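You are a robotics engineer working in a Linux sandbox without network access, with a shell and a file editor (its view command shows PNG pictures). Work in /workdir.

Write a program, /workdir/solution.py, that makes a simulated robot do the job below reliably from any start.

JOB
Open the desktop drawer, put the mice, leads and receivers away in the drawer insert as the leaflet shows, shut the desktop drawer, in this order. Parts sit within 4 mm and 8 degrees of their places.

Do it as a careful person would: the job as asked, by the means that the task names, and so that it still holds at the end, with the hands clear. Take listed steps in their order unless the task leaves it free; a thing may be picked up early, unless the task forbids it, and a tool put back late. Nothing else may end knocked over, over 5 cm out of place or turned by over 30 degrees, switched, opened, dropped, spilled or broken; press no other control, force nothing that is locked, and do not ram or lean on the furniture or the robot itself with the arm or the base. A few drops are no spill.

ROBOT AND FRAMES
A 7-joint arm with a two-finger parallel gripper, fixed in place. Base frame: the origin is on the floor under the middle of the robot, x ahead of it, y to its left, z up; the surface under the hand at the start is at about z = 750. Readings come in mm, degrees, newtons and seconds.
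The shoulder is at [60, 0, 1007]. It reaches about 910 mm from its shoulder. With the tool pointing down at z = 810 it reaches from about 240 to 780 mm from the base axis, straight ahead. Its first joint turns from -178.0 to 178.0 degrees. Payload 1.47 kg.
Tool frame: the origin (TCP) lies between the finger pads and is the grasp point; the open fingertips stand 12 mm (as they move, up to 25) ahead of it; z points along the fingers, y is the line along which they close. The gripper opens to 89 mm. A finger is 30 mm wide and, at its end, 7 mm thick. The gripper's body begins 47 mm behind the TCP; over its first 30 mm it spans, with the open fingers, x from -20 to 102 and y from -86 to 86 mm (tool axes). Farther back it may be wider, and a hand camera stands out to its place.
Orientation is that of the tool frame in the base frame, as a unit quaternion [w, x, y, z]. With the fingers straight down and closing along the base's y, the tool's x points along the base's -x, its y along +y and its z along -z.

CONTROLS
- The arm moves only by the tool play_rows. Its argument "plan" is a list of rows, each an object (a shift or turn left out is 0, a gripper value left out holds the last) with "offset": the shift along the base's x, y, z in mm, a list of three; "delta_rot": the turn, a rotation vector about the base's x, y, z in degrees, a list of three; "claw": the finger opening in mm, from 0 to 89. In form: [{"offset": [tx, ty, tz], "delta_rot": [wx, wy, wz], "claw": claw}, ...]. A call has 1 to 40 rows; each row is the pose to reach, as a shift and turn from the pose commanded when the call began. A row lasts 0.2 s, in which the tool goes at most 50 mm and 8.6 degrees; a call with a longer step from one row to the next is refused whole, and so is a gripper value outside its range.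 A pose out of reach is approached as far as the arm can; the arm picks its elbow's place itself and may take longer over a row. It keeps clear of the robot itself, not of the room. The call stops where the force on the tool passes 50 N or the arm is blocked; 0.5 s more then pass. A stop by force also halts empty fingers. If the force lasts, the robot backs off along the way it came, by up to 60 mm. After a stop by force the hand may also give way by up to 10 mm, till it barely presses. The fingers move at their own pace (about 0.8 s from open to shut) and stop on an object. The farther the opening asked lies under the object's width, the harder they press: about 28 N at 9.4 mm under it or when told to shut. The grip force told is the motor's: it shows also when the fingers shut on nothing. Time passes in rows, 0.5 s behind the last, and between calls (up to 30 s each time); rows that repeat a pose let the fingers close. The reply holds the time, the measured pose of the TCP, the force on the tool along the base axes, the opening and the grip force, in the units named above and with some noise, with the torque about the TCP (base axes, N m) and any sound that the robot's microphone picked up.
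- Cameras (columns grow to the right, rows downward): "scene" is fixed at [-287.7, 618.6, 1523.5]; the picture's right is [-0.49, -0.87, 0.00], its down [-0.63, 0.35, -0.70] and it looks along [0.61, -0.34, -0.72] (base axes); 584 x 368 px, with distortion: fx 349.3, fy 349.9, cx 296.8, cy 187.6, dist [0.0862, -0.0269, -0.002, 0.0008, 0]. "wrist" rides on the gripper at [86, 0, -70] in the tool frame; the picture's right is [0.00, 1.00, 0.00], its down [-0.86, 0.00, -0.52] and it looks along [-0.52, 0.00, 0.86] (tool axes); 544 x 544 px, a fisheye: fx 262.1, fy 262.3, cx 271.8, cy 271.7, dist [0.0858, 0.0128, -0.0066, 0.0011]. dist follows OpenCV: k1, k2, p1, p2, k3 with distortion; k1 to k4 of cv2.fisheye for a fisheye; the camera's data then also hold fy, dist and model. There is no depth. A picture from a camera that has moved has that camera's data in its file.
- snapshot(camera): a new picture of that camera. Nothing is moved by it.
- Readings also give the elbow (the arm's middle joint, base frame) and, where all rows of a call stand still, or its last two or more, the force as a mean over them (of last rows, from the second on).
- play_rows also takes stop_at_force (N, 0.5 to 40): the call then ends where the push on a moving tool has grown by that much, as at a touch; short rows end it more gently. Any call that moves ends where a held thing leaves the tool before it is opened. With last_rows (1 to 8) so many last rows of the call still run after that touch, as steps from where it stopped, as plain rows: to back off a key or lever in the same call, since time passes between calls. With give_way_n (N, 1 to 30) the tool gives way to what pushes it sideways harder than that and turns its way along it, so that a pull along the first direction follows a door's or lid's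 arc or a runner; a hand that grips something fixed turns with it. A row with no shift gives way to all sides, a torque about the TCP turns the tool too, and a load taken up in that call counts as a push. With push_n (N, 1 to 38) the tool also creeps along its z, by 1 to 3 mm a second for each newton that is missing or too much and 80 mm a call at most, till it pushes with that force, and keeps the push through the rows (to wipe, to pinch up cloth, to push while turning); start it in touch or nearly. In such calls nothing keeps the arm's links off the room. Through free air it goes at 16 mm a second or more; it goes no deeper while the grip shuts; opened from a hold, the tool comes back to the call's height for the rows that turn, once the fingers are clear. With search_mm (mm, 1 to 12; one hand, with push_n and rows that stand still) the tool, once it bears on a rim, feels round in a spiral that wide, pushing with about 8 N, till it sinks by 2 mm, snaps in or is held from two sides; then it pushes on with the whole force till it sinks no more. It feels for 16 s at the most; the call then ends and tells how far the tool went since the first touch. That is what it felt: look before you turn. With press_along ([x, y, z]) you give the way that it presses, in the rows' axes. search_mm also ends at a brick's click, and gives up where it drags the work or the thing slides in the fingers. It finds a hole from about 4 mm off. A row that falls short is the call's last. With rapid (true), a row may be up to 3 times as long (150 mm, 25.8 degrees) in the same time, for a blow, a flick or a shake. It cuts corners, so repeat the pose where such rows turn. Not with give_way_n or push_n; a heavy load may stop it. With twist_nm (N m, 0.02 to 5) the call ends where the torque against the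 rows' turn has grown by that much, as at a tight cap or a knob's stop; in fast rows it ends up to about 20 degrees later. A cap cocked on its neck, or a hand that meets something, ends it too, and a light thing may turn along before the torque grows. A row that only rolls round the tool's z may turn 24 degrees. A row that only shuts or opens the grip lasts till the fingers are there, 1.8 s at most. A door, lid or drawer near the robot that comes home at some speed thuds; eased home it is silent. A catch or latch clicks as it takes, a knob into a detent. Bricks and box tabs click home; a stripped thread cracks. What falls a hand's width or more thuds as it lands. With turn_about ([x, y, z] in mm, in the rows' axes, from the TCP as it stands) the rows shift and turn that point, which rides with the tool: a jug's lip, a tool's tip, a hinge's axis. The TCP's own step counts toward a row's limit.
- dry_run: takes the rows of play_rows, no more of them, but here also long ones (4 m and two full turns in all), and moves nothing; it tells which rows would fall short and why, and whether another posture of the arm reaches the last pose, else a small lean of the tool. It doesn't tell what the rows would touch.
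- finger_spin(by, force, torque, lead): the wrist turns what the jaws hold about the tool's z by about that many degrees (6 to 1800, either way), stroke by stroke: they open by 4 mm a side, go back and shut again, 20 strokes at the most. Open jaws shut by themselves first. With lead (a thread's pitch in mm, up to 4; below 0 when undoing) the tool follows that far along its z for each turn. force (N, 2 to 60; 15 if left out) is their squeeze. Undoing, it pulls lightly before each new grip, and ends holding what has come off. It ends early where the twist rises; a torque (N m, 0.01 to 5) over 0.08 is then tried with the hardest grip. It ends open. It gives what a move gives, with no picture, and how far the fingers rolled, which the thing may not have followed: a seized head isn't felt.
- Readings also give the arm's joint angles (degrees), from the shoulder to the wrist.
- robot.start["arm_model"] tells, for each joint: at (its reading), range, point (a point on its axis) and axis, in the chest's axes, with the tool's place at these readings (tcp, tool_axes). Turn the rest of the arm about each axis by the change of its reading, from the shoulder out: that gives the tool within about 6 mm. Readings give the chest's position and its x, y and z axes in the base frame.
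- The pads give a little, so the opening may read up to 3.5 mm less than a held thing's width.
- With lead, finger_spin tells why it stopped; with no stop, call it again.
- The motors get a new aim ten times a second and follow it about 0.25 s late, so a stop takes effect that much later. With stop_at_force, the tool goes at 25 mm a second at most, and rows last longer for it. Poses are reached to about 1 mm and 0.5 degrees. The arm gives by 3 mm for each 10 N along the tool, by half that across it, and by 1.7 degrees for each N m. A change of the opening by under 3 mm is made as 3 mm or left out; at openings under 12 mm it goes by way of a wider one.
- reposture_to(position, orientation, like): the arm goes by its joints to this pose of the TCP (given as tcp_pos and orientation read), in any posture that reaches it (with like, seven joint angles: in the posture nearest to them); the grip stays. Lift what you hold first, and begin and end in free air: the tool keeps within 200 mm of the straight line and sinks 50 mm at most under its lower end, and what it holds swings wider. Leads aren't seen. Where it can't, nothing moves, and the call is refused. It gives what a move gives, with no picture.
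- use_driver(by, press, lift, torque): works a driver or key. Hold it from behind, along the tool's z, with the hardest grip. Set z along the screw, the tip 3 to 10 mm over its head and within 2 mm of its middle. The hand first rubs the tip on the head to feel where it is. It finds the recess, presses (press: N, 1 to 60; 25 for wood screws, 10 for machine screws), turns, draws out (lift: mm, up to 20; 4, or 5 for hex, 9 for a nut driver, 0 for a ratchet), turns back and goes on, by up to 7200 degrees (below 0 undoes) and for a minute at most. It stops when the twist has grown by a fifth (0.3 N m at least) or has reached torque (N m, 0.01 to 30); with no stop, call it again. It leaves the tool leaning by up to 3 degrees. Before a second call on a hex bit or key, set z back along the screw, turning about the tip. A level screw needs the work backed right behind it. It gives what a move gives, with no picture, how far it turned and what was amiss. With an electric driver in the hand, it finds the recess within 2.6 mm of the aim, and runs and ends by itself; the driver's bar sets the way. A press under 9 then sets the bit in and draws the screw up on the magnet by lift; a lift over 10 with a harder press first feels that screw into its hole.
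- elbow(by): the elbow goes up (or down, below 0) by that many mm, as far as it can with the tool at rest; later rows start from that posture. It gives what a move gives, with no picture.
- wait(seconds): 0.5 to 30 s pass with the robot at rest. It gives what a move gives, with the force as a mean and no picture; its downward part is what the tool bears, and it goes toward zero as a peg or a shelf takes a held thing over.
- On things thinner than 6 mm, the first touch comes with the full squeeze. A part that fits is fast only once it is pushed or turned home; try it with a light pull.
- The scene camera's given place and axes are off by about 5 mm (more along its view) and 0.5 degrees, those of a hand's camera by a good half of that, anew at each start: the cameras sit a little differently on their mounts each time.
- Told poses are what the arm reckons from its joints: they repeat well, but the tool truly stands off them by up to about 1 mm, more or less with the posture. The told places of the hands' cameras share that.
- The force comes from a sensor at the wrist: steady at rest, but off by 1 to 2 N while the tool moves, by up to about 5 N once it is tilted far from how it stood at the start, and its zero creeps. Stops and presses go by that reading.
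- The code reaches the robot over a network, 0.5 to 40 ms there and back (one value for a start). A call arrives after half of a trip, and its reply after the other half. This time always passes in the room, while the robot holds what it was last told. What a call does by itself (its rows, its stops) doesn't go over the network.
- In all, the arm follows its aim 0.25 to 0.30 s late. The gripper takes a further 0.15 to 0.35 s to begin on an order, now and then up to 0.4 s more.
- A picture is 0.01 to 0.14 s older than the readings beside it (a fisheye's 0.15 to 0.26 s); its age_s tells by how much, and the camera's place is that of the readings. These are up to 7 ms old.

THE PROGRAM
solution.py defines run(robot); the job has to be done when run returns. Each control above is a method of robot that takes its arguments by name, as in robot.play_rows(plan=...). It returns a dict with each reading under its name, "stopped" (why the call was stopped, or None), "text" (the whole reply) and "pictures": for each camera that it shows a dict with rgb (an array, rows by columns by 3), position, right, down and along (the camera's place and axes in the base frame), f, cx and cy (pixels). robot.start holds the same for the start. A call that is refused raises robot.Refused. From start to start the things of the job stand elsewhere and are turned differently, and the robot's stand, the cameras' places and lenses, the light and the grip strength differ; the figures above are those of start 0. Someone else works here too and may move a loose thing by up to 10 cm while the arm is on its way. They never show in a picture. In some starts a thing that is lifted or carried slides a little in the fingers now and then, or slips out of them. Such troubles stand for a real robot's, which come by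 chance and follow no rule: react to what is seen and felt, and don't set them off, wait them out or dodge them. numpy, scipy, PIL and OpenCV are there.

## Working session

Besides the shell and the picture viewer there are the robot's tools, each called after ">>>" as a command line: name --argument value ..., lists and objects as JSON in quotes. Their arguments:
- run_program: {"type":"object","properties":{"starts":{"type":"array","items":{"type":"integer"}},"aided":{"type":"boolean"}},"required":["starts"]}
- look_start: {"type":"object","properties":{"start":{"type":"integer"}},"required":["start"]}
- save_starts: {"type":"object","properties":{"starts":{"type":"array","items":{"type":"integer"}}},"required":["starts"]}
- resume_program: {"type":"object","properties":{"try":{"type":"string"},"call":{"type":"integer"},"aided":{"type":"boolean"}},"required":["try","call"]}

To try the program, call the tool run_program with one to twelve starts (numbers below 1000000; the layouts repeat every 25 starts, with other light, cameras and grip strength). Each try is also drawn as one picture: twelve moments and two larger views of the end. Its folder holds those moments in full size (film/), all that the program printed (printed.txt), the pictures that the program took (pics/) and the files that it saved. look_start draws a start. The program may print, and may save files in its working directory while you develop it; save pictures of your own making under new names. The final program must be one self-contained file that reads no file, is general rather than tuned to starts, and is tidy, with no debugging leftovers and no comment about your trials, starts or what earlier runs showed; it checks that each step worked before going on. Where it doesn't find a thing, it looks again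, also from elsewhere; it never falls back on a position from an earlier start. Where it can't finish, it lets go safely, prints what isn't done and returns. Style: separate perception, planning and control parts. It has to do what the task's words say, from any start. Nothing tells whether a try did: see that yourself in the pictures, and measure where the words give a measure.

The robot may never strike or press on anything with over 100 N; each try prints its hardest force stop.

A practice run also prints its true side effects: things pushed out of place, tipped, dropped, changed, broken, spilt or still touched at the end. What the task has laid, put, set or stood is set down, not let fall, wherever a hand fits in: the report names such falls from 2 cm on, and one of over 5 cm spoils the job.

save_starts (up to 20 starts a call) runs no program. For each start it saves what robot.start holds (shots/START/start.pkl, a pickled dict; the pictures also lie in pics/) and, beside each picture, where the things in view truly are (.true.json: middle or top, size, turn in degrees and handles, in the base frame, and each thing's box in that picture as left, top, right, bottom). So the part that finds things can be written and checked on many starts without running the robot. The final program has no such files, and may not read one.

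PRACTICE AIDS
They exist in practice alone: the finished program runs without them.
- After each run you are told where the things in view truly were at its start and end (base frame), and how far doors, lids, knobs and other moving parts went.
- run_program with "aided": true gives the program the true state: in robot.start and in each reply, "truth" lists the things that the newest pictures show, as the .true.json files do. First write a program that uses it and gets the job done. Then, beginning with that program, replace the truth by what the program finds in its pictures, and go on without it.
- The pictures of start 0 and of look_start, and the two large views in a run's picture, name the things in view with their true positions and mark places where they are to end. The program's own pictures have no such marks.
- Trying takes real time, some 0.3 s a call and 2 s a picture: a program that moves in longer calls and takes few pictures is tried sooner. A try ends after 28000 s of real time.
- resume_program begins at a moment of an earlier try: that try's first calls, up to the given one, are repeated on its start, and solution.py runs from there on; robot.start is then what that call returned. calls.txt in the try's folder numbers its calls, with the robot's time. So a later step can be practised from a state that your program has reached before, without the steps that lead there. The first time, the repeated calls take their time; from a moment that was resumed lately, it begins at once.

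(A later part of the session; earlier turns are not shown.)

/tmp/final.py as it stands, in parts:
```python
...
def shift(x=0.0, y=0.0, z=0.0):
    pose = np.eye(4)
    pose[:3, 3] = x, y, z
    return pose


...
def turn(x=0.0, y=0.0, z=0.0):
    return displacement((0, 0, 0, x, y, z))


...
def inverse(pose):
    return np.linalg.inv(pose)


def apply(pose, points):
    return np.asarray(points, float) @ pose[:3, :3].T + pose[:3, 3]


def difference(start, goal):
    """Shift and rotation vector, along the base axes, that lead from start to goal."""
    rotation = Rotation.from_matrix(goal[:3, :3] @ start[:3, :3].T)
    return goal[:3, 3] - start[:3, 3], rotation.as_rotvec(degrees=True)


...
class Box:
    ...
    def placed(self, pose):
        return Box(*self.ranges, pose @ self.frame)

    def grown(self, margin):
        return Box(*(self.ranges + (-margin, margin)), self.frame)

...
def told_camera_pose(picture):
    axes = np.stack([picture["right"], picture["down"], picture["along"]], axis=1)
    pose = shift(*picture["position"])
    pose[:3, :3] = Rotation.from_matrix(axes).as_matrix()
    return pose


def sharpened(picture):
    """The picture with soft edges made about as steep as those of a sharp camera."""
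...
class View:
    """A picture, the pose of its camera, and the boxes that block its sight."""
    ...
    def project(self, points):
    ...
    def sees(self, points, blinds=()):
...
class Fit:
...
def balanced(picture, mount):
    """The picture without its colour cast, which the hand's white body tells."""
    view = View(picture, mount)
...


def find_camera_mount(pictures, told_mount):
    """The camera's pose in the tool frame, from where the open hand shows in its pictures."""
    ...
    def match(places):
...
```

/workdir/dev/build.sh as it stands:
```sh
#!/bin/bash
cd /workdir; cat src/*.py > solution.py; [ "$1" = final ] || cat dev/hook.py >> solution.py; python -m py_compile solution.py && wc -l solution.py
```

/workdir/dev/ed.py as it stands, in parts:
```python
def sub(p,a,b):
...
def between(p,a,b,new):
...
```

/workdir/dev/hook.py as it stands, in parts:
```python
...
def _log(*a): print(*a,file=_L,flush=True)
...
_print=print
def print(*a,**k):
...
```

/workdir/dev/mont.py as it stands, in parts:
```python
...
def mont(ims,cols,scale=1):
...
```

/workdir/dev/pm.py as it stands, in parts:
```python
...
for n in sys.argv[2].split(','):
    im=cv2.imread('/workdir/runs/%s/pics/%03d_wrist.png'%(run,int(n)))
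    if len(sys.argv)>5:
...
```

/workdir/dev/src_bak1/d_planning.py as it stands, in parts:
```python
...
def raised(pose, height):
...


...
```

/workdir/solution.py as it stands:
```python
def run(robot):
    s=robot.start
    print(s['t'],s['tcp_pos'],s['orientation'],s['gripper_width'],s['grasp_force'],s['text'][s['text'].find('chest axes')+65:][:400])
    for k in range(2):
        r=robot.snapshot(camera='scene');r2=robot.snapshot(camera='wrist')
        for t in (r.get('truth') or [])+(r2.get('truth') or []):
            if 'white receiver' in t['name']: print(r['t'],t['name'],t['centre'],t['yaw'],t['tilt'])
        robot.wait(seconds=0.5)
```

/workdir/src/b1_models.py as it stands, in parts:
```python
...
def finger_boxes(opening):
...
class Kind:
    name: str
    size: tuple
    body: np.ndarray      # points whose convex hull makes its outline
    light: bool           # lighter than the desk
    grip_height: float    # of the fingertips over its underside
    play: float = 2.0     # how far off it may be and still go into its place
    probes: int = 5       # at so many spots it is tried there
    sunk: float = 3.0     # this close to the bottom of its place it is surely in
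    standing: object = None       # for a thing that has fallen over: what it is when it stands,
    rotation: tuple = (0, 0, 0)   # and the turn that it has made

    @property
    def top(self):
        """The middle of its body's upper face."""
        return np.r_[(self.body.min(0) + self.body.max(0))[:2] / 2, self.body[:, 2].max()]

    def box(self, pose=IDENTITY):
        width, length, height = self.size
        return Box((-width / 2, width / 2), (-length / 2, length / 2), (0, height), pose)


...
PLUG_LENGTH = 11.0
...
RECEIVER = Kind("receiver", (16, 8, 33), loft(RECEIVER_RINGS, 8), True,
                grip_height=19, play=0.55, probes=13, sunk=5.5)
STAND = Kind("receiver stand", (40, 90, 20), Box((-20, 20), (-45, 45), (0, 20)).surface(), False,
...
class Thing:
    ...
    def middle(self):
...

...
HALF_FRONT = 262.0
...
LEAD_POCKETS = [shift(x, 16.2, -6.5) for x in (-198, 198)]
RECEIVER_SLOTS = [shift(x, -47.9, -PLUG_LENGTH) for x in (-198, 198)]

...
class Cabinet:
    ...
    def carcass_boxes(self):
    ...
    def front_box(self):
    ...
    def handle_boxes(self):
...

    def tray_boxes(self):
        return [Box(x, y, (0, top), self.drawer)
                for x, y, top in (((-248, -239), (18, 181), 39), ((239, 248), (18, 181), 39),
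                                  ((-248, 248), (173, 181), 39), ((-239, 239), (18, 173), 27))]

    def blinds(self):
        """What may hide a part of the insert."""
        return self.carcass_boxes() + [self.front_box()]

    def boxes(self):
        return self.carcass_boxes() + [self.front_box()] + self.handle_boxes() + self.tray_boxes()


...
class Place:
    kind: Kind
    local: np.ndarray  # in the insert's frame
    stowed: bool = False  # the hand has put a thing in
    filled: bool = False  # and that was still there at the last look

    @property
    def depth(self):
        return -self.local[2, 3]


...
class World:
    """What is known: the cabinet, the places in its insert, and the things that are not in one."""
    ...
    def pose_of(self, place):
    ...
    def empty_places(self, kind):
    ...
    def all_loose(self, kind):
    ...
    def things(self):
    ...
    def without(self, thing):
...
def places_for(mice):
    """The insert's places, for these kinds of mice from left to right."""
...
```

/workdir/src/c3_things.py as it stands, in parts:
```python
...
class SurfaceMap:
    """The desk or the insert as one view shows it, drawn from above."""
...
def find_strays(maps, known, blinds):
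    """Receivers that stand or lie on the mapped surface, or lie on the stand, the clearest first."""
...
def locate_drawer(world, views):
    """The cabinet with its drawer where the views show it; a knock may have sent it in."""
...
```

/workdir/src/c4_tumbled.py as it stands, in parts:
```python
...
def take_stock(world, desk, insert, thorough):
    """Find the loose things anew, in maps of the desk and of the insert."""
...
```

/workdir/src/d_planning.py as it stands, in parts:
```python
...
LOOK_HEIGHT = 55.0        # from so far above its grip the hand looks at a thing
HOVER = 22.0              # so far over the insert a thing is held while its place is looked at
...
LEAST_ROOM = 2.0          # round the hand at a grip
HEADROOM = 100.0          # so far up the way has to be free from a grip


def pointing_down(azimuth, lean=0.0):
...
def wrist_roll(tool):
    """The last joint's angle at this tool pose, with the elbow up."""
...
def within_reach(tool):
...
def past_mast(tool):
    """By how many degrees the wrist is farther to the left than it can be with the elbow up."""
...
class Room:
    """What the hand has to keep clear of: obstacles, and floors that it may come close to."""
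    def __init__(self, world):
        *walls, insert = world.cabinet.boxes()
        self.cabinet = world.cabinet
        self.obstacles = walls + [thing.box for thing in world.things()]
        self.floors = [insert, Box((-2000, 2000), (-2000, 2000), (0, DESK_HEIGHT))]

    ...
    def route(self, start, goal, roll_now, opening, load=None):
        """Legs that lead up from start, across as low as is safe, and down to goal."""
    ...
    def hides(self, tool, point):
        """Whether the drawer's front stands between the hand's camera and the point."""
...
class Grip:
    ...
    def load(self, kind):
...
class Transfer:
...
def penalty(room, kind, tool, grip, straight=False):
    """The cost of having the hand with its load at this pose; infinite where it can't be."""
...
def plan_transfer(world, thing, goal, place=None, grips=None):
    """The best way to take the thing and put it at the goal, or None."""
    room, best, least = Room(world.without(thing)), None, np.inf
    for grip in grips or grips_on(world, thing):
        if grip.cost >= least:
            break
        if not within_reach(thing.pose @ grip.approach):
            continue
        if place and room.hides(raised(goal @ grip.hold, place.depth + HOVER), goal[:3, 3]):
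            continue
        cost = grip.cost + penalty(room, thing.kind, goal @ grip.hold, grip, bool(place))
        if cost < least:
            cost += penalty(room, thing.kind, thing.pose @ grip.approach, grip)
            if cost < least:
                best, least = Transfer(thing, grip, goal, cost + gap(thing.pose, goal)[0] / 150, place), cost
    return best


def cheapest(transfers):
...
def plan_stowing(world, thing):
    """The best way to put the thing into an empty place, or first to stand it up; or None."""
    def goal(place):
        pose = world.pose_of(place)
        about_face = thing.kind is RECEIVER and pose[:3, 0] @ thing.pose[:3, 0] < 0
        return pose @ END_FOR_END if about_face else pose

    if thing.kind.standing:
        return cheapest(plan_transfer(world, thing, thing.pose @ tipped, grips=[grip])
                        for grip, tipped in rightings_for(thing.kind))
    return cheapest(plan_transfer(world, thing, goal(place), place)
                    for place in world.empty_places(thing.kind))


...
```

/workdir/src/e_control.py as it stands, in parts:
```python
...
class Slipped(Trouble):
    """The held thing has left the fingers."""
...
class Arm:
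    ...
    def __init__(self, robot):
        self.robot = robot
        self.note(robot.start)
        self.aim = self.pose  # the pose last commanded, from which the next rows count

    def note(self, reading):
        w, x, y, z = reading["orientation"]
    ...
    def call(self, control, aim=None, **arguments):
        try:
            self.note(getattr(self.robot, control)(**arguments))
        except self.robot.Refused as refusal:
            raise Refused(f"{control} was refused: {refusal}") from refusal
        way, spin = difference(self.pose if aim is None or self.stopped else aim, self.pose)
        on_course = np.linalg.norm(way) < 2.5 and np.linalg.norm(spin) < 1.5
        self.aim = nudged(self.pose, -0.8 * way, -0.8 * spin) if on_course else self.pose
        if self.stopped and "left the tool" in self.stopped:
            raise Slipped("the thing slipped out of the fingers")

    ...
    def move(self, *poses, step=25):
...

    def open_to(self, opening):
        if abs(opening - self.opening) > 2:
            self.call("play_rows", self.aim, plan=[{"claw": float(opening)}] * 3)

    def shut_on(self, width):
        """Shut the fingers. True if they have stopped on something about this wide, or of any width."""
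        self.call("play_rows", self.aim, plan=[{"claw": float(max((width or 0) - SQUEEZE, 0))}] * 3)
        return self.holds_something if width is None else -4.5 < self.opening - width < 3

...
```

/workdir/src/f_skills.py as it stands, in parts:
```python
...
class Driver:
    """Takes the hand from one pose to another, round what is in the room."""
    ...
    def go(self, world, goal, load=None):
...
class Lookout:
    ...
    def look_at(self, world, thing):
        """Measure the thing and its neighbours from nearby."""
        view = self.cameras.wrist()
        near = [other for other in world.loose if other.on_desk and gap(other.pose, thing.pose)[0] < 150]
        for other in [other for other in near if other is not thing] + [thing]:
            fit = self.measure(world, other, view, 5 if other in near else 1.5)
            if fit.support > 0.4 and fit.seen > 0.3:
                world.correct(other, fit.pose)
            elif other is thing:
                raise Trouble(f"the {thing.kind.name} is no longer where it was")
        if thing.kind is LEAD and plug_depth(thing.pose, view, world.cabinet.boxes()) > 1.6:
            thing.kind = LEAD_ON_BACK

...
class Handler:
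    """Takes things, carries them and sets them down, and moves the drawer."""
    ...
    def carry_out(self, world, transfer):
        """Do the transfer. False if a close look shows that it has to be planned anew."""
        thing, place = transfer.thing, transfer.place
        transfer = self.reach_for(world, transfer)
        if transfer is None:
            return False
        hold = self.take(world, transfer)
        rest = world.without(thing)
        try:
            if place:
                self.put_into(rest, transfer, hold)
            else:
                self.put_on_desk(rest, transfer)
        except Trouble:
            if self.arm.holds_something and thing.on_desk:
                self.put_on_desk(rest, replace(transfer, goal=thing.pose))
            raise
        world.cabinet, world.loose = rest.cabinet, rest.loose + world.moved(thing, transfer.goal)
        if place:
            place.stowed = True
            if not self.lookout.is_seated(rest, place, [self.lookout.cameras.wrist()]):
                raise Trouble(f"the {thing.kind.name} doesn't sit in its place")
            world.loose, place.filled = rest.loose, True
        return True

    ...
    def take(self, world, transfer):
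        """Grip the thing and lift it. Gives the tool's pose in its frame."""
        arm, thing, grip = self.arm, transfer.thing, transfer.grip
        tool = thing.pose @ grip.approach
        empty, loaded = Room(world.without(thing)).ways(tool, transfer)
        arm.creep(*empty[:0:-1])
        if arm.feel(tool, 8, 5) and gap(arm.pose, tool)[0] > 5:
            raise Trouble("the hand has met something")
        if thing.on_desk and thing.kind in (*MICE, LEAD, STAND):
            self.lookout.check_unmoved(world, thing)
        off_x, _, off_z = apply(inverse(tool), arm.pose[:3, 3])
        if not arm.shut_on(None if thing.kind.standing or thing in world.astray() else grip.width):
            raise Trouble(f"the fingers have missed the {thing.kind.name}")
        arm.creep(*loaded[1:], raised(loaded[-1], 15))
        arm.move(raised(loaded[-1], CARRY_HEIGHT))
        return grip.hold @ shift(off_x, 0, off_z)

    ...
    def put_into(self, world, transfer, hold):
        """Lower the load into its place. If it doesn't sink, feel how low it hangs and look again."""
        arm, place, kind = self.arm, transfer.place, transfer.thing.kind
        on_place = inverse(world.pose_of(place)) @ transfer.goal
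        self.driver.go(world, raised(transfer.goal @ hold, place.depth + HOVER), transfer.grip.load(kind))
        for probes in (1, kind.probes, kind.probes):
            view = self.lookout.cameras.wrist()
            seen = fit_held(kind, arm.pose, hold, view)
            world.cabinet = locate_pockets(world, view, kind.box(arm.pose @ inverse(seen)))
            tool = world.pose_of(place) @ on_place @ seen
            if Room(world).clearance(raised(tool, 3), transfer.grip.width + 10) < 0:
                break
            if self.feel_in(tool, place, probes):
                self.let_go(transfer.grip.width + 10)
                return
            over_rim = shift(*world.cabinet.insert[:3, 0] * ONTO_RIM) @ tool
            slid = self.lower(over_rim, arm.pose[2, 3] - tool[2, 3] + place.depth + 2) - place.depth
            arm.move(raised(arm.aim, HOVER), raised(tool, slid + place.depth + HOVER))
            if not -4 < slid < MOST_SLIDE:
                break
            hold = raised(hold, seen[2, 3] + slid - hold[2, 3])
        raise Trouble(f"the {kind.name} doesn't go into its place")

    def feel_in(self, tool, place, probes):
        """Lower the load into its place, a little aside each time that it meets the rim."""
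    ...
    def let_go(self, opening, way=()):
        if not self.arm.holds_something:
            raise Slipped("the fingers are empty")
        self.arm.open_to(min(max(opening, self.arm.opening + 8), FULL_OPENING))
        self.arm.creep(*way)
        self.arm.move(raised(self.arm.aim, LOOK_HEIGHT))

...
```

```bash
cd /workdir && cat > dev/slips.py <<'E'
import glob,re,pickle,numpy as np,sys
NM={'white':'white travel mouse','black':'black travel mouse','lead':'tied lead','receiver':'white receiver'}
for f in sorted(glob.glob('/workdir/runs/*/log.txt')):
    run=f.split('/')[-2]
    if not (sys.argv[1]<=run[:3]<=sys.argv[2]): continue
    L=open(f).read().split('\n');kind=None;pic=0;last=None
    for i,l in enumerate(L):
        m=re.match(r'== TRANSFER (\w+)',l)
        if m: kind=re.sub(r'\d','',m.group(1));full=l.split('[')[0][12:]
        m=re.search(r'PIC (\d+)',l)
        if m: pic=int(m.group(1))
        m=re.match(r'#\d+ t\d+ (\S+) (\d+) \[(.*?)\]',l)
        if not m: continue
        p=np.array(m.group(3).split(),float)
        if 'left the tool' in l and kind in NM and 'shut_on' not in l:
            def tr(n):
                try: return pickle.load(open(f[:-7]+'p%03d.pkl'%n,'rb'))['truth'] or []
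                except Exception: return []
            before=[t['centre'] for n in range(max(pic-14,1),pic+1) for t in tr(n) if t['name']==NM[kind]]
            after=[(t['centre'],t['tilt']) for n in range(pic+1,pic+6) for t in tr(n) if t['name']==NM[kind]]
            new=[(c,t) for c,t in after if min([np.linalg.norm(np.subtract(c,b)) for b in before]+[99])>1.5]
            if before or after:
                c=new[0] if new else None
                row=re.search(r'in row (\d+)',l).group(1)
                d=p-last; n=np.linalg.norm(d[:2])
                if c:
                    e=(np.array(c[0])-p)[:2]; u=d[:2]/max(n,1e-3)
                    print(run,full,m.group(1).split('<')[1],'row',row,'z',int(p[2]-750),'went',int(n),'landed along/across',int(e@u),int(e[0]*u[1]-e[1]*u[0]),'tilt',c[1])
                else: print(run,full,m.group(1).split('<')[1],'row',row,'z',int(p[2]-750),'unmoved/unseen')
        last=p
E
python dev/slips.py 012 042 | cut -c1-120
```

```text
012_start0 black mouse  travel row 5 z 133 went 0 landed along/across 9 -7 tilt 0
014_start16 black mouse  travel row 11 z 61 went 55 landed along/across -30 0 tilt 0
014_start16 black mouse  travel row 6 z 142 went 0 landed along/across 30 -16 tilt 0
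014_start2 white mouse  travel row 18 z 51 went 41 landed along/across -1 0 tilt 0
016_start2 white mouse  travel row 19 z 77 went 36 landed along/across -14 2 tilt 0
016_start2 lead  travel row 4 z 76 went 15 landed along/across -10 -1 tilt 0
016_start2 receiver stand  feel row 6 z 47 unmoved/unseen
019_start22 black mouse  feel row 4 z 49 unmoved/unseen
021_start103 white mouse  travel row 5 z 124 went 0 landed along/across -2 1 tilt 0
021_start103 black mouse  travel row 18 z 95 went 395 landed along/across -3 12 tilt 11
030_start104 receiver  travel row 5 z 92 went 0 landed along/across 0 1 tilt 0
030_start105 white mouse  travel row 13 z 97 went 261 landed along/across -274 50 tilt 0
030_start105 black mouse  travel row 6 z 142 went 7 landed along/across -7 -13 tilt 0
030_start105 black mouse  travel row 5 z 79 went 0 landed along/across -2 3 tilt 0
030_start109 lead  travel row 5 z 82 went 0 landed along/across 1 3 tilt 0
030_start109 lead  travel row 16 z 143 went 291 landed along/across 2 2 tilt 0
030_start109 receiver  travel row 11 z 142 unmoved/unseen
030_start115 white mouse  travel row 5 z 78 went 35 landed along/across -22 0 tilt 0
030_start115 white mouse  travel row 1 z 48 went 0 landed along/across 1 0 tilt 0
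030_start115 white mouse  travel row 5 z 79 unmoved/unseen
030_start115 lead  travel row 5 z 68 went 0 landed along/across -4 1 tilt 0
030_start116 lead  travel row 9 z 76 went 4 landed along/across -1 0 tilt 0
031_start118 lead  feel row 1 z 43 went 0 landed along/across 0 0 tilt 0
031_start120 lead  travel row 6 z 77 went 26 landed along/across -7 0 tilt 0
031_start121 white mouse  travel row 5 z 140 went 1 landed along/across 0 0 tilt 0
031_start121 lead  travel row 14 z 140 went 171 landed along/across -14 -110 tilt 90
031_start121 lead4  feel row 4 z 63 went 0 landed along/across 27 -34 tilt 90
031_start123 white mouse  travel row 5 z 79 went 0 landed along/across -5 -3 tilt 0
031_start123 receiver  travel row 8 z 142 went 63 landed along/across -100 7 tilt 90
031_start124 lead  travel row 10 z 143 went 119 landed along/across -67 4 tilt 0
032_start116 black mouse1  travel row 5 z 139 went 0 landed along/across -45 -22 tilt 0
032_start116 lead7  travel row 19 z 120 went 48 landed along/across -71 0 tilt 180
032_start116 receiver  travel row 5 z 157 unmoved/unseen
034_start103 lead  travel row 18 z 77 went 126 landed along/across -22 1 tilt 0
034_start105 white mouse0  travel row 4 z 134 went 0 landed along/across -7 -7 tilt 173
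034_start105 white mouse0  travel row 22 z 118 went 26 landed along/across -32 6 tilt 176
034_start105 black mouse  feel row 3 z 50 unmoved/unseen
034_start105 black mouse  travel row 7 z 144 went 20 landed along/across -35 -17 tilt 0
034_start108 white mouse  travel row 11 z 76 went 163 landed along/across -53 -5 tilt 0
034_start108 white mouse  travel row 1 z 75 went 3 landed along/across 3 -81 tilt 0
034_start108 black mouse  put_into row 13 z 96 went 80 landed along/across -24 6 tilt 0
034_start108 lead  put_into row 7 z 140 went 27 landed along/across -22 0 tilt 0
041_start111 black mouse  feel row 3 z 76 went 4 landed along/across -10 7 tilt 0
041_start111 black mouse  feel row 3 z 74 went 0 landed along/across -2 -10 tilt 0
041_start111 black mouse  feel row 3 z 76 went 6 landed along/across -10 9 tilt 0
041_start111 black mouse  feel row 3 z 74 went 5 landed along/across -8 24 tilt 0
041_start111 black mouse  feel row 3 z 76 went 5 landed along/across -13 7 tilt 0
041_start111 black mouse  feel row 3 z 77 went 4 landed along/across -10 10 tilt 0
041_start111 black mouse  feel row 3 z 75 went 2 landed along/across -8 9 tilt 0
041_start138 lead  feel row 6 z 48 went 0 landed along/across -1 0 tilt 0
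041_start138 lead  put_into row 8 z 140 went 79 landed along/across -61 0 tilt 0
041_start138 lead7  feel row 3 z 37 went 2 landed along/across 58 16 tilt 180
041_start138 lead7  feel row 3 z 37 went 3 landed along/across 59 1 tilt 180
041_start169 black mouse  travel row 19 z 136 went 43 landed along/across -9 3 tilt 0
041_start169 black mouse  travel row 5 z 78 went 0 landed along/across 0 3 tilt 0
041_start169 black mouse  travel row 5 z 78 went 36 landed along/across -26 -18 tilt 0
041_start169 black mouse  travel row 5 z 78 went 36 landed along/across -6 0 tilt 0
041_start169 black mouse  travel row 5 z 79 unmoved/unseen
041_start5035 white mouse0  travel row 32 z 118 went 27 landed along/across 28 -1 tilt 0
041_start5035 black mouse  travel row 5 z 79 went 0 landed along/across -13 7 tilt 0
041_start5039 white mouse0  put_on_desk row 5 z 141 went 6 landed along/across -17 29 tilt 169
041_start5039 lead  travel row 31 z 140 went 297 landed along/across 1 0 tilt 0
042_start111 lead  travel row 4 z 91 went 10 landed along/across -29 -2 tilt 0
```

```bash
cd /workdir && dev/build.sh final; sed -n '/^def take_stock/,$p' src/c4_tumbled.py; python - <<'E'
import os,json,glob,numpy as np
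run='runs/049_start421'
R=np.array([[1,-1],[1,1]])/2**.5
out=[]
for f in sorted(glob.glob(run+'/pics/*_wrist.json'),key=lambda f:int(os.path.basename(f).split('_')[0])):
    n=int(os.path.basename(f).split('_')[0]); j=json.load(open(f))
    if n>415 and j['position'][2]<975:
        p=np.array(j['position']); q=R@(p[:2]-(335,504))+(0,-70)
        out.append((n,int(q[0]),int(q[1]),int(p[2]-750)))
print(out)
E
```

```text
2422 solution.py
def take_stock(world, desk, insert, thorough):
    """Find the loose things anew, in maps of the desk and of the insert."""
    world.maps = desk
    world.learn(find_things(desk, (*MICE, LEAD, STAND), world.cabinet.boxes()))
    for stand in world.all_loose(STAND):
        world.learn(world.loose + receivers_in(stand, desk))
    for kind in world.missing():
        for found in searches_for(kind, world, desk, insert, thorough):
            world.learn(world.loose + found)
            if kind not in world.missing():
                break
[(558, 337, 17, 172), (561, 337, 18, 117), (567, 197, 15, 166), (572, 196, 13, 196), (1396, 338, 17, 172), (1399, 338, 17, 117), (1405, 196, 17, 166), (1410, 196, 14, 194)]
```

```bash
cd /workdir && sed -n '/^def searches_for/,/^def take_stock/p' src/c4_tumbled.py | head -40; cat > dev/t40.py <<'E'
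# replay the surveys of a final-build try offline, from its saved pictures
import sys,os,json,glob,numpy as np,cv2
sys.path.insert(0,'/workdir')
from solution import *
np.set_printoptions(suppress=True,precision=1,linewidth=200)
run='/workdir/runs/049_start421'
def pic(n):
    j=json.load(open(f'{run}/pics/{n:03d}_wrist.json'));j['rgb']=cv2.imread(f'{run}/pics/{n:03d}_wrist.png')[...,::-1].copy();return j
mount0=shift(86,0,-70)@np.array([[0,-.857,-.515,0],[1,0,0,0],[0,-.515,.857,0],[0,0,0,1]])
ns=[int(a) for a in sys.argv[1].split(',')]
first=[sharpened(pic(n)) for n in sorted(int(os.path.basename(f).split('_')[0]) for f in glob.glob(run+'/pics/*_wrist.json'))[1:5]]
t0=told_camera_pose(pic(0)); tool0=shift(448.6,30.2,1111.6)@turn(y=180)
mount0=inverse(shift(*(t0[:3,3]-tool0[:3,:3]@(86,0,-70)))@turn(y=180))@t0
mount=find_camera_mount(first,mount0)
def view(n):
    p=pic(n);tool=told_camera_pose(p)@inverse(mount0)
    hand=[b.grown(1).placed(tool) for b in (*finger_boxes(89),HAND_BODY)]
    return View(balanced(sharpened(p),mount),tool@mount,hand)
ins=shift(335,504,777)@turn(z=-45)
cp=ins@inverse(INSERT)@shift(y=165)
W=World(Cabinet(cp,cp@LEAFLET_FOOT,165),places_for([WHITE_MOUSE]*2+[BLACK_MOUSE]*2))
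for p in W.places[:7]: p.filled=p.stowed=True
vs=[view(n) for n in ns]
W.cabinet=locate_drawer(W,vs[:2]);c=W.cabinet
desk=[SurfaceMap(v,c.pose,DESK_STRIP,'desk',c.boxes()) for v in vs[2:]]
insert=[SurfaceMap(v,c.insert,INSERT_RANGES,'insert',c.blinds()) for v in vs]
take_stock(W,desk,insert,True)
for t in W.loose:
    print(t.kind.name,t.kind.rotation,apply(inverse(c.pose),t.middle),'tilt',np.degrees(np.arccos(min(1,t.pose[2,2]))).round())
from mont import mont
ims=[]
for t in W.all_loose(RECEIVER):
    for v,n in zip(vs,ns):
        if v.sees(t.middle[None],c.blinds()).all():
            u=v.project(t.middle[None])[0].astype(int);im=pic(n)['rgb'];cv2.circle(im,tuple(map(int,u)),12,(255,0,0),1)
            im=np.pad(im,((40,40),(40,40),(0,0)));ims.append(im[u[1]:u[1]+80,u[0]:u[0]+80])
if ims: cv2.imwrite('/workdir/v/a.png',mont(ims,5,3)[...,::-1])
E
cd dev; ls ../runs/049_start421/pics | grep png | sed 's/_wrist.png//' | sort -n | awk '$1>470 && $1<700' | tr '\n' ' '; python t40.py 476,480,484,487,490,494,497,499,503
```

```text
def searches_for(kind, world, desk, insert, thorough):
    """What one search after another finds of a kind that is missing; desk and insert are maps."""
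    if kind is RECEIVER:
        yield find_strays(desk, world.things(), world.cabinet.boxes())
        yield find_strays(insert, world.things(), world.cabinet.blinds())
    if insert:
        yield find_tumbled(kind, insert, world)
    if thorough and kind is not RECEIVER:
        yield find_fallen(kind, desk, world)
    if thorough:
        yield find_tumbled(kind, desk + insert, world)


def take_stock(world, desk, insert, thorough):
472 476 480 484 487 490 494 497 499 503 523 525 529 535 539 543 547 550 553 558 561 567 572 578 580 584 588 590 594 597 600 604 609 612 615 620 623 626 629 632 635 649 652 655 658 660 664 668 670 672 687 690 693 696 699 receiver stand (0, 0, 0) [-265.8 -269.8   10. ] tilt 0.0
receiver (-69.28, 69.28, 69.28) [219.4   9.3  35. ] tilt 0.0
```

View /workdir/v/a.png

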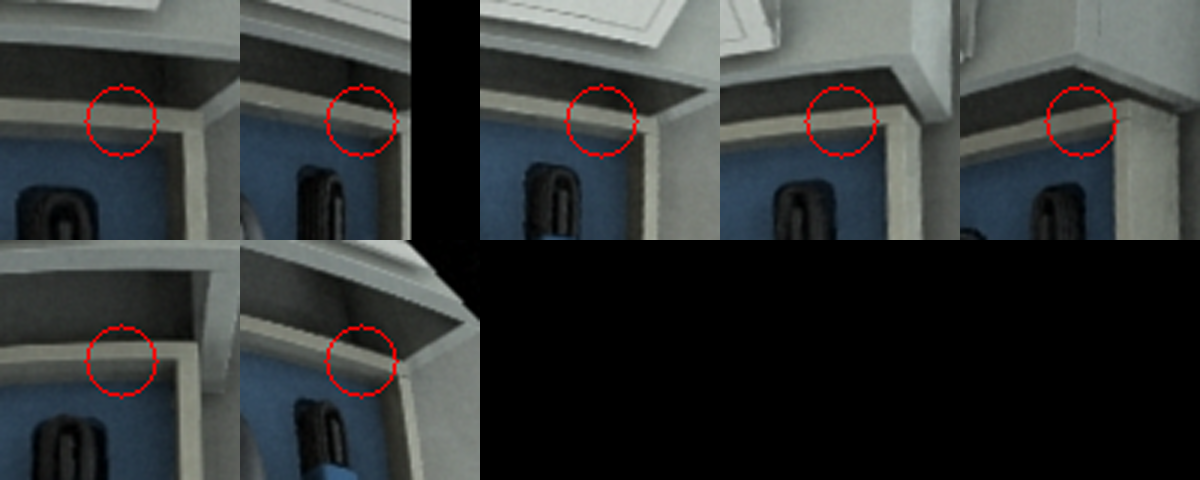

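```bash
cd /workdir && cat dev/ed.py; cat dev/mkchaos.sh; cat dev/build.sh; grep -n "boxes()\[:-1\]\|walls" src/*.py; sed -n '1,/^def searches_for/p' src/c4_tumbled.py | sed -n '1,125p'
```

```text
def sub(p,a,b):
    p='/workdir/src/'+p; s=open(p).read(); assert s.count(a)>=1,(p,a); open(p,'w').write(s.replace(a,b,1))
def between(p,a,b,new):
    p='/workdir/src/'+p; s=open(p).read(); i=s.index(a); j=s.index(b,i) if b else len(s); open(p,'w').write(s[:i]+new+s[j:])
#!/bin/bash
/workdir/dev/build.sh; sed "s/NDROPS/$1/; s/PDROP/$2/; s/SEED/${3:-0}/" /workdir/dev/chaos.py >> /workdir/solution.py
#!/bin/bash
cd /workdir; cat src/*.py > solution.py; [ "$1" = final ] || cat dev/hook.py >> solution.py; python -m py_compile solution.py && wc -l solution.py
src/c4_tumbled.py:14:    def __init__(self, surface, kind, known, walls):
src/c4_tumbled.py:17:        telling = (surface.seen & surface.view.sees(feet, walls)).astype(np.float32)
src/c4_tumbled.py:49:    walls = [wall.grown(1) for wall in world.cabinet.boxes()[:-1]]
src/c4_tumbled.py:50:    return [Patches(surface, kind, world.things(), walls) for surface in maps]
src/c4_tumbled.py:99:    patches, walls, found = patches_for(kind, maps, world), world.cabinet.boxes()[:-1], []
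src/c4_tumbled.py:107:                fit = fit_shape(shape_of(way, "anything"), start, views, (3, 3, 3, 6, 4, 4), 6, walls)
src/c4_tumbled.py:112:                        and is_outside(thing, walls) and is_new(thing, world.things())):
src/d_planning.py:106:        *walls, insert = world.cabinet.boxes()
src/d_planning.py:108:        self.obstacles = walls + [thing.box for thing in world.things()]
src/f_skills.py:161:        blinds = world.cabinet.boxes()[:-1] + [other.box for other in world.without(thing).things()]


# ---- Things that have fallen on or against something, and may lie at any angle

WAYS_TO_LIE = {**{mouse: (mouse, back, side) for mouse, back, side in zip(MICE, MICE_ON_BACK, MICE_ON_SIDE)},
               LEAD: (LEAD,), RECEIVER: LYING_RECEIVERS}
PITCHES = [(-30, 30), (30, 55), (55, 85)]  # a lead is slim, and is easily mistaken for a wall's shadow
COMPASS = np.array([(np.cos(angle), np.sin(angle)) for angle in np.radians(np.arange(0, 360, 15))])


class Patches:
    """A map's votes on where a thing of some kind may be: above 0 for, below 0 against."""

    def __init__(self, surface, kind, known, walls):
        self.surface, rays = surface, surface.points - surface.view.eye
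        feet = surface.points - rays * (surface.LEVEL - 1) / rays[..., 2:]
        telling = (surface.seen & surface.view.sees(feet, walls)).astype(np.float32)
        for thing in known:
            if thing.kind.light == kind.light:
                cells = surface.drawn_at(apply(thing.pose, thing.kind.body))
                outline = cv2.convexHull(cells[:, ::-1].round().astype(np.int32))
                cv2.fillConvexPoly(telling, outline, 0)
                cv2.polylines(telling, [outline], True, 0, 2)
        light, dark = np.minimum(2 * surface.light, 1), surface.dark
        own, other = (light, dark) if kind.light else (dark, light)
        if kind is LEAD:  # its band and its plug make gaps in it
            own = cv2.morphologyEx(own * telling * (ndimage.maximum_filter(light, 3) < 0.5), cv2.MORPH_CLOSE,
                                   cv2.getStructuringElement(cv2.MORPH_ELLIPSE, (13, 13)))
        self.votes = (telling * np.maximum(1.6 * own - 0.6, 0.3 * other - 0.6)).astype(np.float32)
        self.blurred = ndimage.gaussian_filter(self.votes, np.median(kind.size) / 4 / surface.STEP)

    def votes_for(self, points):
        return ndimage.map_coordinates(self.blurred, self.surface.drawn_at(points).T, order=1)

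    def votes_within(self, bodies):
        """For each of these convex bodies, the sum of the votes within its outline."""
        cells = self.surface.drawn_at(bodies)
        middles = cells.mean(1, keepdims=True)
        corners = np.take_along_axis(cells - middles, (cells @ COMPASS.T).argmax(1)[..., None], 1)
        sides = np.roll(corners, -1, axis=1) - corners
        areas = (corners[..., 0] * sides[..., 1] - corners[..., 1] * sides[..., 0]) / 2
        spots = np.array([middles + outward * (corners + along * sides) for along in (1 / 6, 1 / 2, 5 / 6)
                          for outward in np.sqrt(np.arange(0.1, 1, 0.2))], np.float32)
        votes = cv2.remap(self.votes.T, spots.reshape(len(spots), -1, 2), None, cv2.INTER_LINEAR)
        return (votes.mean(0).reshape(areas.shape) * areas).sum(1)


def patches_for(kind, maps, world):
    walls = [wall.grown(1) for wall in world.cabinet.boxes()[:-1]]
    return [Patches(surface, kind, world.things(), walls) for surface in maps]


def cover_of(kind, bodies, patches):
    """For each of these bodies of a kind, by about how many maps more show it than don't."""
    area = np.prod(sorted(kind.size)[1:]) / SurfaceMap.STEP ** 2
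    return sum(part.votes_within(bodies) for part in patches) / area


def likely_spots(kind, patches, cabinet):
    """Points in the room at which several maps agree that there is something, the surest first."""
    step = max(min(kind.size) / 4, 4)
    points = apply(cabinet.pose, grid(*(np.arange(*span, step) for span in (*DESK_STRIP, (4, 100)))))
    votes = sum(part.votes_for(points) for part in patches)
    while votes.max() > 0.6:
        spot = points[votes.argmax()]
        votes[np.linalg.norm(points - spot, axis=1) < 0.6 * max(kind.size)] = 0
        yield spot


def fit_patches(kind, spot, pitches, patches, cabinet):
    """The pose near the spot in which the kind covers the patches best, and how well it does."""
    body = kind.body[::2] - (0, 0, kind.size[2] / 2)
    floor = cabinet.insert[2, 3] - 9 if cabinet.contains(spot) else DESK_HEIGHT

    def misfit(numbers):
        turns = Rotation.from_euler("ZXY", numbers[3:].T, degrees=True).as_matrix()
        bodies = body @ turns.transpose(0, 2, 1) + numbers[:3].T[:, None]
        buried = np.maximum(floor - bodies[..., 2].min(1), 0)
        return buried / 10 - cover_of(kind, bodies, patches)

    reach = 0.45 * max(kind.size)
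    bounds = [(middle - reach, middle + reach) for middle in spot] + [(-200, 200), pitches, (-45, 45)]
    best = optimize.differential_evolution(misfit, bounds, popsize=12, maxiter=80, tol=0.005, polish=False,
                                           recombination=0.9, vectorized=True, updating="deferred", seed=0)
    yaw, pitch, roll = best.x[3:]
    middle = shift(*best.x[:3]) @ turn(z=yaw) @ turn(x=pitch) @ turn(y=roll)
    return middle @ shift(z=-kind.size[2] / 2), -best.fun


def levelled(pose):
    """The pose, laid flat on the desk if it is nearly so."""
    if pose[2, 3] > DESK_HEIGHT + 4 or pose[2, 2] < 0.99:
        return pose
    return shift(*pose[:2, 3], DESK_HEIGHT) @ turn(z=bearing(pose[:3, 0]))


def find_tumbled(kind, maps, world):
    """Things of this kind, however they lie; the clearest first."""
    patches, walls, found = patches_for(kind, maps, world), world.cabinet.boxes()[:-1], []
    for spot in itertools.islice(likely_spots(kind, patches, world.cabinet), 3):
        telling = [part for part in patches if abs(part.votes_for(spot[None])[0]) > 0.02]
        views = sorted({part.surface.view for part in telling},
                       key=lambda view: np.linalg.norm(view.eye - spot))[:4]
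        for way, pitches in itertools.product(WAYS_TO_LIE[kind], PITCHES if kind is LEAD else [(-75, 75)]):
            pose, cover = fit_patches(way, spot, pitches, telling, world.cabinet)
            for start in (pose, other_way_round(way, pose)):
                fit = fit_shape(shape_of(way, "anything"), start, views, (3, 3, 3, 6, 4, 4), 6, walls)
                thing = Thing(way, levelled(fit.pose))
                marked = way in MICE and has_marks(way, fit.pose, views)
                likelihood = 1 + 0.25 * marked - 0.4 * fit.pose[2, 0] ** 2  # it seldom rests on an edge
                if (fit.support > (0.6 if kind is RECEIVER else 0.42) and cover > 0.5
                        and is_outside(thing, walls) and is_new(thing, world.things())):
                    found.append((fit.support * cover * likelihood, thing))
    return best_first(found)


def find_fallen(kind, maps, world):
    """Mice or leads that lie flat on the desk, but on their side or back; the clearest first."""
    patches, ways = patches_for(kind, maps, world), [way for way in FALLEN if way.standing is kind]
    return [thing for thing in find_things(maps, ways, world.cabinet.boxes())
            if cover_of(kind, apply(thing.pose, thing.kind.body)[None], patches)[0] > 0.5
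            and is_new(thing, world.things())]


def searches_for(kind, world, desk, insert, thorough):
```

```bash
cd /workdir/dev && cat chaos.py && python - <<'E'
from ed import *
# walls
sub('b1_models.py','''    def boxes(self):
        return self.carcass_boxes() + [self.front_box()] + self.handle_boxes() + self.tray_boxes()
''','''    def walls(self):
        """All of it but the insert."""
        return self.blinds() + self.handle_boxes() + self.tray_boxes()

    def boxes(self):
        return self.walls() + [self.insert_box()]
''')
between('b1_models.py','    def tray_boxes(self):','    def blinds(self):','''    def tray_boxes(self):
        return [Box(x, y, (0, 39), self.drawer)
                for x, y in (((-248, -239), (18, 181)), ((239, 248), (18, 181)), ((-248, 248), (173, 181)))]

    def insert_box(self):
        return Box((-239, 239), (18, 173), (0, 27), self.drawer)

''')
for f in ('c4_tumbled.py','c4_tumbled.py','f_skills.py'): sub(f,'world.cabinet.boxes()[:-1]','world.cabinet.walls()')
sub('c4_tumbled.py','find_strays(insert, world.things(), world.cabinet.blinds())','find_strays(insert, world.things(), world.cabinet.walls())')
sub('d_planning.py','''        *walls, insert = world.cabinet.boxes()
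        self.cabinet = world.cabinet
        self.obstacles = walls + [thing.box for thing in world.things()]
        self.floors = [insert, Box(''','''        self.cabinet = world.cabinet
        self.obstacles = world.cabinet.walls() + [thing.box for thing in world.things()]
        self.floors = [world.cabinet.insert_box(), Box(''')
# receiver: fuller grip, rounds of probes
sub('b1_models.py','''    play: float = 2.0     # how far off it may be and still go into its place
    probes: int = 5       # at so many spots it is tried there
    sunk: float = 3.0     # this close to the bottom of its place it is surely in
''','''    play: float = 2.0          # how far off it may be and still go into its place
    probes: tuple = (1, 5, 5)  # at so many spots it is tried there, after one look and after the next
    sunk: float = 3.0          # this close to the bottom of its place it is surely in
''')
sub('b1_models.py','grip_height=19, play=0.55, probes=13, sunk=5.5','grip_height=16, play=0.55, probes=(3, 13, 13), sunk=5.5')
sub('b1_models.py','shift(x, -47.9, -PLUG_LENGTH)','shift(x, -48.2, -PLUG_LENGTH)')
sub('b1_models.py','# the hand has put a thing in','# the hand has lowered a thing into it')
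sub('f_skills.py','for probes in (1, kind.probes, kind.probes):','for probes in kind.probes:')
sub('f_skills.py','''            place.stowed = True
            if not self.lookout''','''            if not self.lookout''')
sub('f_skills.py','''            if self.feel_in(tool, place, probes):
''','''            place.stowed = True
            if self.feel_in(tool, place, probes):
''')
# the grip is checked after every call
sub('e_control.py','''        self.aim = self.pose  # the pose last commanded, from which the next rows count
''','''        self.aim = self.pose   # the pose last commanded, from which the next rows count
        self.gripping = False  # whether the fingers are meant to hold something
''')
sub('e_control.py','''        if self.stopped and "left the tool" in self.stopped:
            raise''','''        if "left the tool" in (self.stopped or "") or self.gripping and not self.holds_something:
            self.gripping = False
            raise''')
sub('e_control.py','''    def open_to(self, opening):
''','''    def open_to(self, opening):
        self.gripping = False
''')
sub('e_control.py','''        return self.holds_something if width is None else''','''        self.gripping = self.holds_something
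        return self.gripping if width is None else''')
sub('f_skills.py','''        if not self.arm.holds_something:
            raise Slipped("the fingers are empty")
''','')
# a hidden close look
sub('f_skills.py','''            elif other is thing:
''','''            elif other is thing and fit.seen > 0.3:
''')
sub('f_skills.py','"""Measure the thing and its neighbours from nearby."""','"""Measure the thing and its neighbours from nearby, as far as they aren\'t hidden."""')
sub('d_planning.py','''            cost += penalty(room, thing.kind, thing.pose @ grip.approach, grip)
            if cost < least:
                best, least = Transfer(thing, grip, goal, cost + gap(thing.pose, goal)[0] / 150, place), cost
''','''            tool = thing.pose @ grip.approach
            hidden = room.hides(raised(tool, LOOK_HEIGHT), apply(thing.pose, thing.kind.top))
            cost += penalty(room, thing.kind, tool, grip) + UNSEEN_COST * hidden
            if cost < least:
                distance, angle = gap(thing.pose, goal)
                best, least = Transfer(thing, grip, goal, cost + distance / 150 + angle / 90, place), cost
''')
sub('d_planning.py','''HEADROOM = 100.0          # so far up the way has to be free from a grip
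''','''HEADROOM = 100.0          # so far up the way has to be free from a grip
UNSEEN_COST = 6.0         # of a grip that has to do without a close look
''')
between('d_planning.py','    def goal(place):','    if thing.kind.standing:\n        return cheapest','')
sub('d_planning.py','''    return cheapest(plan_transfer(world, thing, goal(place), place)
                    for place in world.empty_places(thing.kind))
''','''    ways_round = (IDENTITY, END_FOR_END) if thing.kind is RECEIVER else (IDENTITY,)
    return cheapest(plan_transfer(world, thing, world.pose_of(place) @ way, place)
                    for place in world.empty_places(thing.kind) for way in ways_round)


def way_round_front(cabinet, start, goal):
    """Poses by way of which a load gets to the goal in the drawer without being lifted over its front."""
    (start_x, start_y, _), (x, y, _) = apply(inverse(cabinet.drawer), [start[:3, 3], goal[:3, 3]])
    beside = shift(*cabinet.pose[:3, 0] * (np.copysign(HALF_FRONT + 50, x) - x)) @ goal
    before = shift(*cabinet.pose[:3, 1] * (-70 - y)) @ beside
    poses = [before, beside] if start_y < 35 or start_x * x < 0 else []
    return poses if all(within_reach(pose) and not past_mast(pose) for pose in poses) else []
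''')
sub('f_skills.py','''        self.driver.go(world, raised(transfer.goal @ hold, place.depth + HOVER), transfer.grip.load(kind))
''','''        hover = raised(transfer.goal @ hold, place.depth + HOVER)
        bouncy = kind is RECEIVER  # it is kept low, where a fall would be short
        for pose in way_round_front(world.cabinet, arm.pose, hover) * bouncy + [hover]:
            self.driver.go(world, pose, transfer.grip.load(kind))
''')
E
./build.sh; cat t9.py
```

```text
_C={'left':NDROPS,'rng':None}
_fr=Driver.follow_route
def _chaos(self,world,goal,load):
    arm=self.arm
    if _C['rng'] is None: _C['rng']=np.random.default_rng(int(abs(arm.pose[:3,3].sum())*1000)+SEED)
    rng=_C['rng']
    if not(load and _C['left'] and world.cabinet.is_open and rng.random()<PDROP): return _fr(self,world,goal,load)
    _C['left']-=1
    legs=Room(world).route(arm.aim,goal,arm.roll,arm.opening,load)
    rows=sum((l.rows(40) for l in legs),[])
    k=min(int(len(rows)*rng.uniform(.35,1.05)),len(rows)-1,36);rows=rows[:k+1]+[rows[k]]*2
    plan=[{"offset":w.tolist(),"delta_rot":s.tolist()} for w,s in (difference(arm.aim,p) for p in rows)]
    for p in plan[max(k-1,0):]: p['claw']=float(min(arm.opening+20,89))
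    arm.call('play_rows',rows[-1],plan=plan)
    _log('DROP at',apply(inverse(world.cabinet.pose),arm.pose[:3,3]).round())
    raise Slipped('drop')
Driver.follow_route=_chaos
2546 solution.py
from t8 import *
class Bare:
    def shows_bare(s,p): return np.ones(len(p),bool)
def d(tr):
    h=tr.grip.hold
    return '%s az%d l%d c%.0f'%(tr.thing.kind.name[0],bearing(h[:3,0]),round(np.degrees(np.arcsin(h[2,0]))),tr.cost)
for i in map(int,sys.argv[1:]) if sys.argv[1:] else range(25):
    cab,th=layout(i);W=World(cab,places_for([WHITE_MOUSE]*2+[BLACK_MOUSE]*2),th,[Bare()]);t0=time.time();out=[];home=None
    def park(things):
        global home
        tr=plan_making_room(W,things)
        if not tr: out.append('NOPARK '+things[0].kind.name);return False
        if tr.thing.kind is STAND and home is None: home=tr.thing.pose
        out.append('P:'+d(tr)+' d%d'%gap(tr.thing.pose,tr.goal)[0]);W.loose=W.without(tr.thing).loose+W.moved(tr.thing,tr.goal);return True
    for _ in range(15):
        t=in_the_way(W)
        if not t or not park(t): break
    out.append('OPEN');W.cabinet.opened=165.
    for k in STOWING_ORDER:
        for _ in range(6):
            if not W.empty_places(k): break
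            tr=cheapest(plan_stowing(W,t) for t in W.all_loose(k))
            if tr: out.append(d(tr));W.loose=W.without(tr.thing).loose;tr.place.filled=True
            elif not park(W.all_loose(k)): break
    W.cabinet.opened=0
    if home is not None: out.append('home %s'%bool(plan_transfer(W,W.all_loose(STAND)[0],home)))
    print(i,' | '.join(out),round(time.time()-t0,1),flush=True)
```

```bash
cd /workdir/dev && python - <<'E'
from ed import *
sub('d_planning.py','''    (start_x, start_y, _), (x, y, _) = apply(inverse(cabinet.drawer), [start[:3, 3], goal[:3, 3]])
''','''    (_, start_y, _), (x, y, _) = apply(inverse(cabinet.drawer), [start[:3, 3], goal[:3, 3]])
''')
sub('d_planning.py',' if start_y < 35 or start_x * x < 0 else []',' if start_y < 35 else []')
s=open('t9.py').read()
s=s.replace("if tr: out.append(d(tr));","""if tr and k is RECEIVER:
                a=raised(tr.thing.pose@tr.grip.hold,45);hov=raised(tr.goal@tr.grip.hold,33);R=Room(W.without(tr.thing));lv=[]
                for p in way_round_front(W.cabinet,a,hov)+[hov]:
                    legs=R.route(a,p,wrist_roll(a),16,tr.grip.load(k));lv.append(int(legs[2].start[2,3]-750-40));a=p
                out.append('t%d %s'%(gap(tr.thing.pose,tr.goal)[1],lv))
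            if tr: out.append(d(tr));""")
s=s.replace("print(i,' | '.join(out)","print(i,len(out),[o for o in out if 'NOPARK' in o or 'False' in o],' | '.join([o for o in out if o[0] in 'tr'])")
open('t9b.py','w').write(s)
E
./build.sh final; python t9b.py
```

```text
2441 solution.pyTraceback (most recent call last):
  File "/workdir/dev/t9b.py", line 8, in <module>
    cab,th=layout(i);W=World(cab,places_for([WHITE_MOUSE]*2+[BLACK_MOUSE]*2),th,[Bare()]);t0=time.time();out=[];home=None
           ~~~~~~^^^
  File "/workdir/dev/t8.py", line 6, in layout
    C,_=cabinet_truth(ts);th=truth_things(ts)
        ~~~~~~~~~~~~~^^^^
  File "/workdir/dev/leaf1.py", line 3, in cabinet_truth
    dr=[t for t in ts if t['name']=='desktop drawer'][0]
       ~~~~~~~~~~~~~~~~~~~~~~~~~~~~~~~~~~~~~~~~~~~~~~^^^
IndexError: list index out of range
```

```bash
cd /workdir/dev && head -12 t8.py; ls ../shots | wc -l; ls ../shots | head -30 | tr '\n' ' '
```

```text
from t6 import *
def layout(i):
    ts=[]
    for f in glob.glob(f'shots/{i}/**/*.true.json',recursive=True):
        t=json.load(open(f));ts+=t if isinstance(t,list) else t['things']
    C,_=cabinet_truth(ts);th=truth_things(ts)
    if not any(t.kind is STAND for t in th):
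        r=[t for t in th if t.kind is RECEIVER];T=r[0].pose@turn(z=-90);T[:3,3]=(r[0].pose[:3,3]+r[1].pose[:3,3])/2-[0,0,9];th.append(Thing(STAND,T))
    return Cabinet(C,C@LEAFLET_FOOT),th
def desc(g):
    if g is None: return None
    h=g[0].hold;a=g[0].approach
127
0 1 10 11 111 12 121 125 126 127 128 129 13 130 131 132 133 134 135 136 137 138 139 14 140 141 142 143 144 145 
```

```bash
cd /workdir && python dev/t9b.py
```

```text
0 13 [] t7 [54, 49, 64] | r az90 l0 c6 | t7 [54, 49, 64] | r az90 l0 c8 10.6
1 15 [] t2 [54, 49, 64] | r az90 l0 c6 | t2 [54, 49, 64] | r az90 l0 c8 30.0
2 16 [] t5 [54, 49, 64] | r az90 l0 c6 | t5 [69, 49, 64] | r az90 l0 c7 8.8
3 14 [] t6 [69, 49, 64] | r az90 l0 c6 | t6 [54, 49, 64] | r az90 l0 c8 10.6
4 16 [] t12 [69, 49, 64] | r az90 l0 c6 | t12 [54, 49, 64] | r az90 l0 c8 15.4
5 15 [] t6 [54, 49, 64] | r az90 l0 c6 | t6 [54, 49, 64] | r az90 l0 c8 10.4
6 14 [] t11 [54, 49, 64] | r az90 l0 c6 | t11 [54, 49, 64] | r az90 l0 c9 15.9
7 14 [] t6 [54, 49, 64] | r az90 l0 c6 | t6 [54, 49, 64] | r az90 l0 c7 7.4
8 13 [] t18 [54, 49, 64] | r az90 l0 c6 | t18 [54, 49, 64] | r az90 l0 c8 9.4
9 13 [] t17 [114] | r az90 l0 c11 | t17 [54, 49, 64] | r az90 l0 c12 15.2
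10 15 [] t13 [54, 64, 64] | r az90 l0 c6 | t13 [84, 49, 64] | r az90 l0 c10 10.1
11 14 [] t3 [54, 49, 64] | r az90 l0 c6 | t3 [54, 49, 64] | r az90 l0 c8 8.4
12 15 [] t16 [69, 64, 64] | r az90 l0 c6 | t16 [54, 49, 64] | r az90 l0 c9 9.9
13 14 [] t19 [54, 49, 64] | r az90 l0 c6 | t19 [54, 49, 64] | r az90 l0 c8 9.2
14 14 [] t5 [54, 49, 64] | r az90 l0 c6 | t5 [54, 49, 64] | r az90 l0 c8 10.4
15 14 [] t33 [54, 49, 64] | r az90 l0 c7 | t33 [54, 49, 64] | r az90 l0 c9 11.0
16 12 [] t10 [54, 49, 64] | r az90 l0 c6 | t10 [54, 49, 64] | r az90 l0 c7 11.9
17 17 [] t12 [54, 49, 64] | r az90 l0 c6 | t12 [54, 49, 64] | r az90 l0 c8 18.1
18 14 [] t11 [69, 49, 64] | r az90 l0 c6 | t11 [54, 49, 64] | r az90 l0 c8 9.4
19 16 [] t22 [54, 49, 64] | r az90 l0 c6 | t22 [54, 49, 64] | r az90 l0 c8 9.5
20 16 [] t9 [54, 49, 64] | r az90 l0 c6 | t9 [69, 49, 64] | r az90 l0 c8 12.6
21 14 [] t19 [69, 49, 64] | r az90 l0 c6 | t19 [54, 49, 64] | r az90 l0 c9 15.3
22 13 [] t20 [69, 64, 64] | r az90 l0 c6 | t20 [54, 49, 64] | r az90 l0 c9 10.7
23 14 [] t24 [54, 49, 64] | r az90 l0 c7 | t24 [54, 49, 64] | r az90 l0 c8 7.8
24 14 [] t14 [54, 49, 64] | r az90 l0 c6 | t14 [54, 49, 64] | r az90 l0 c9 14.6
```

```bash
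cd /workdir && cat > dev/chaos2.py <<'E'

_R={'modes':None,'mode':''}
_tk=Handler.take
def _take(self,world,tr):
    if _R['modes'] is None:
        k=int(abs(self.arm.pose[:3,3].sum())*1000)
        _R['modes']=list(['abd','cad','dba','acb'][k%4])
    _R['mode']=''
    if tr.thing.kind is RECEIVER and tr.place and _R['modes']:
        _R['mode']=_R['modes'].pop(0);_log('MODE',_R['mode']);_print('mode',_R['mode'])
    if _R['mode']!='c': return _tk(self,world,tr)
    g=tr.grip;up=shift(z=9)
    hold=_tk(self,world,replace(tr,grip=replace(g,hold=up@g.hold,approach=up@g.approach)))
    return inverse(up)@hold
Handler.take=_take
_lw=Handler.lower
def _lower(self,aim,start):
    m,arm=_R['mode'],self.arm
    if m not in ('a','b'): return _lw(self,aim,start)
    _R['mode']=''
    _lw(self,shift(*aim[:3,0]*5*(m=='a'))@aim,start)
    arm.open_to(23);arm.move(raised(arm.aim,22));arm.open_to(4);arm.gripping=True
    return 11
Handler.lower=_lower
_fr=Driver.follow_route
def _chaos(self,world,goal,load):
    arm=self.arm;rng=np.random.default_rng(int(abs(arm.pose[:3,3].sum())*1000))
    if not(load and _R['mode']=='d' and rng.random()<0.55): return _fr(self,world,goal,load)
    _R['mode']=''
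    legs=Room(world).route(arm.aim,goal,arm.roll,arm.opening,load)
    rows=sum((l.rows(40) for l in legs),[])
    k=min(int(len(rows)*rng.uniform(.35,1.05)),len(rows)-1,36);rows=rows[:k+1]+[rows[k]]*2
    plan=[{"offset":w.tolist(),"delta_rot":s.tolist()} for w,s in (difference(arm.aim,p) for p in rows)]
    for p in plan[max(k-1,0):]: p['claw']=float(min(arm.opening+20,89))
    arm.gripping=False
    arm.call('play_rows',rows[-1],plan=plan)
    _log('DROP at',apply(inverse(world.cabinet.pose),arm.pose[:3,3]).round())
    raise Slipped('drop')
Driver.follow_route=_chaos
E
dev/build.sh && cat dev/chaos2.py >> solution.py && python -m py_compile solution.py && (timeout 500 python -u dev/smoke.py 031_start124 24 2>&1 | tail -4)
```

```text
2546 solution.py
#112 Looking again, as the white mouse doesn't sit in its place.
SMOKE OK
```

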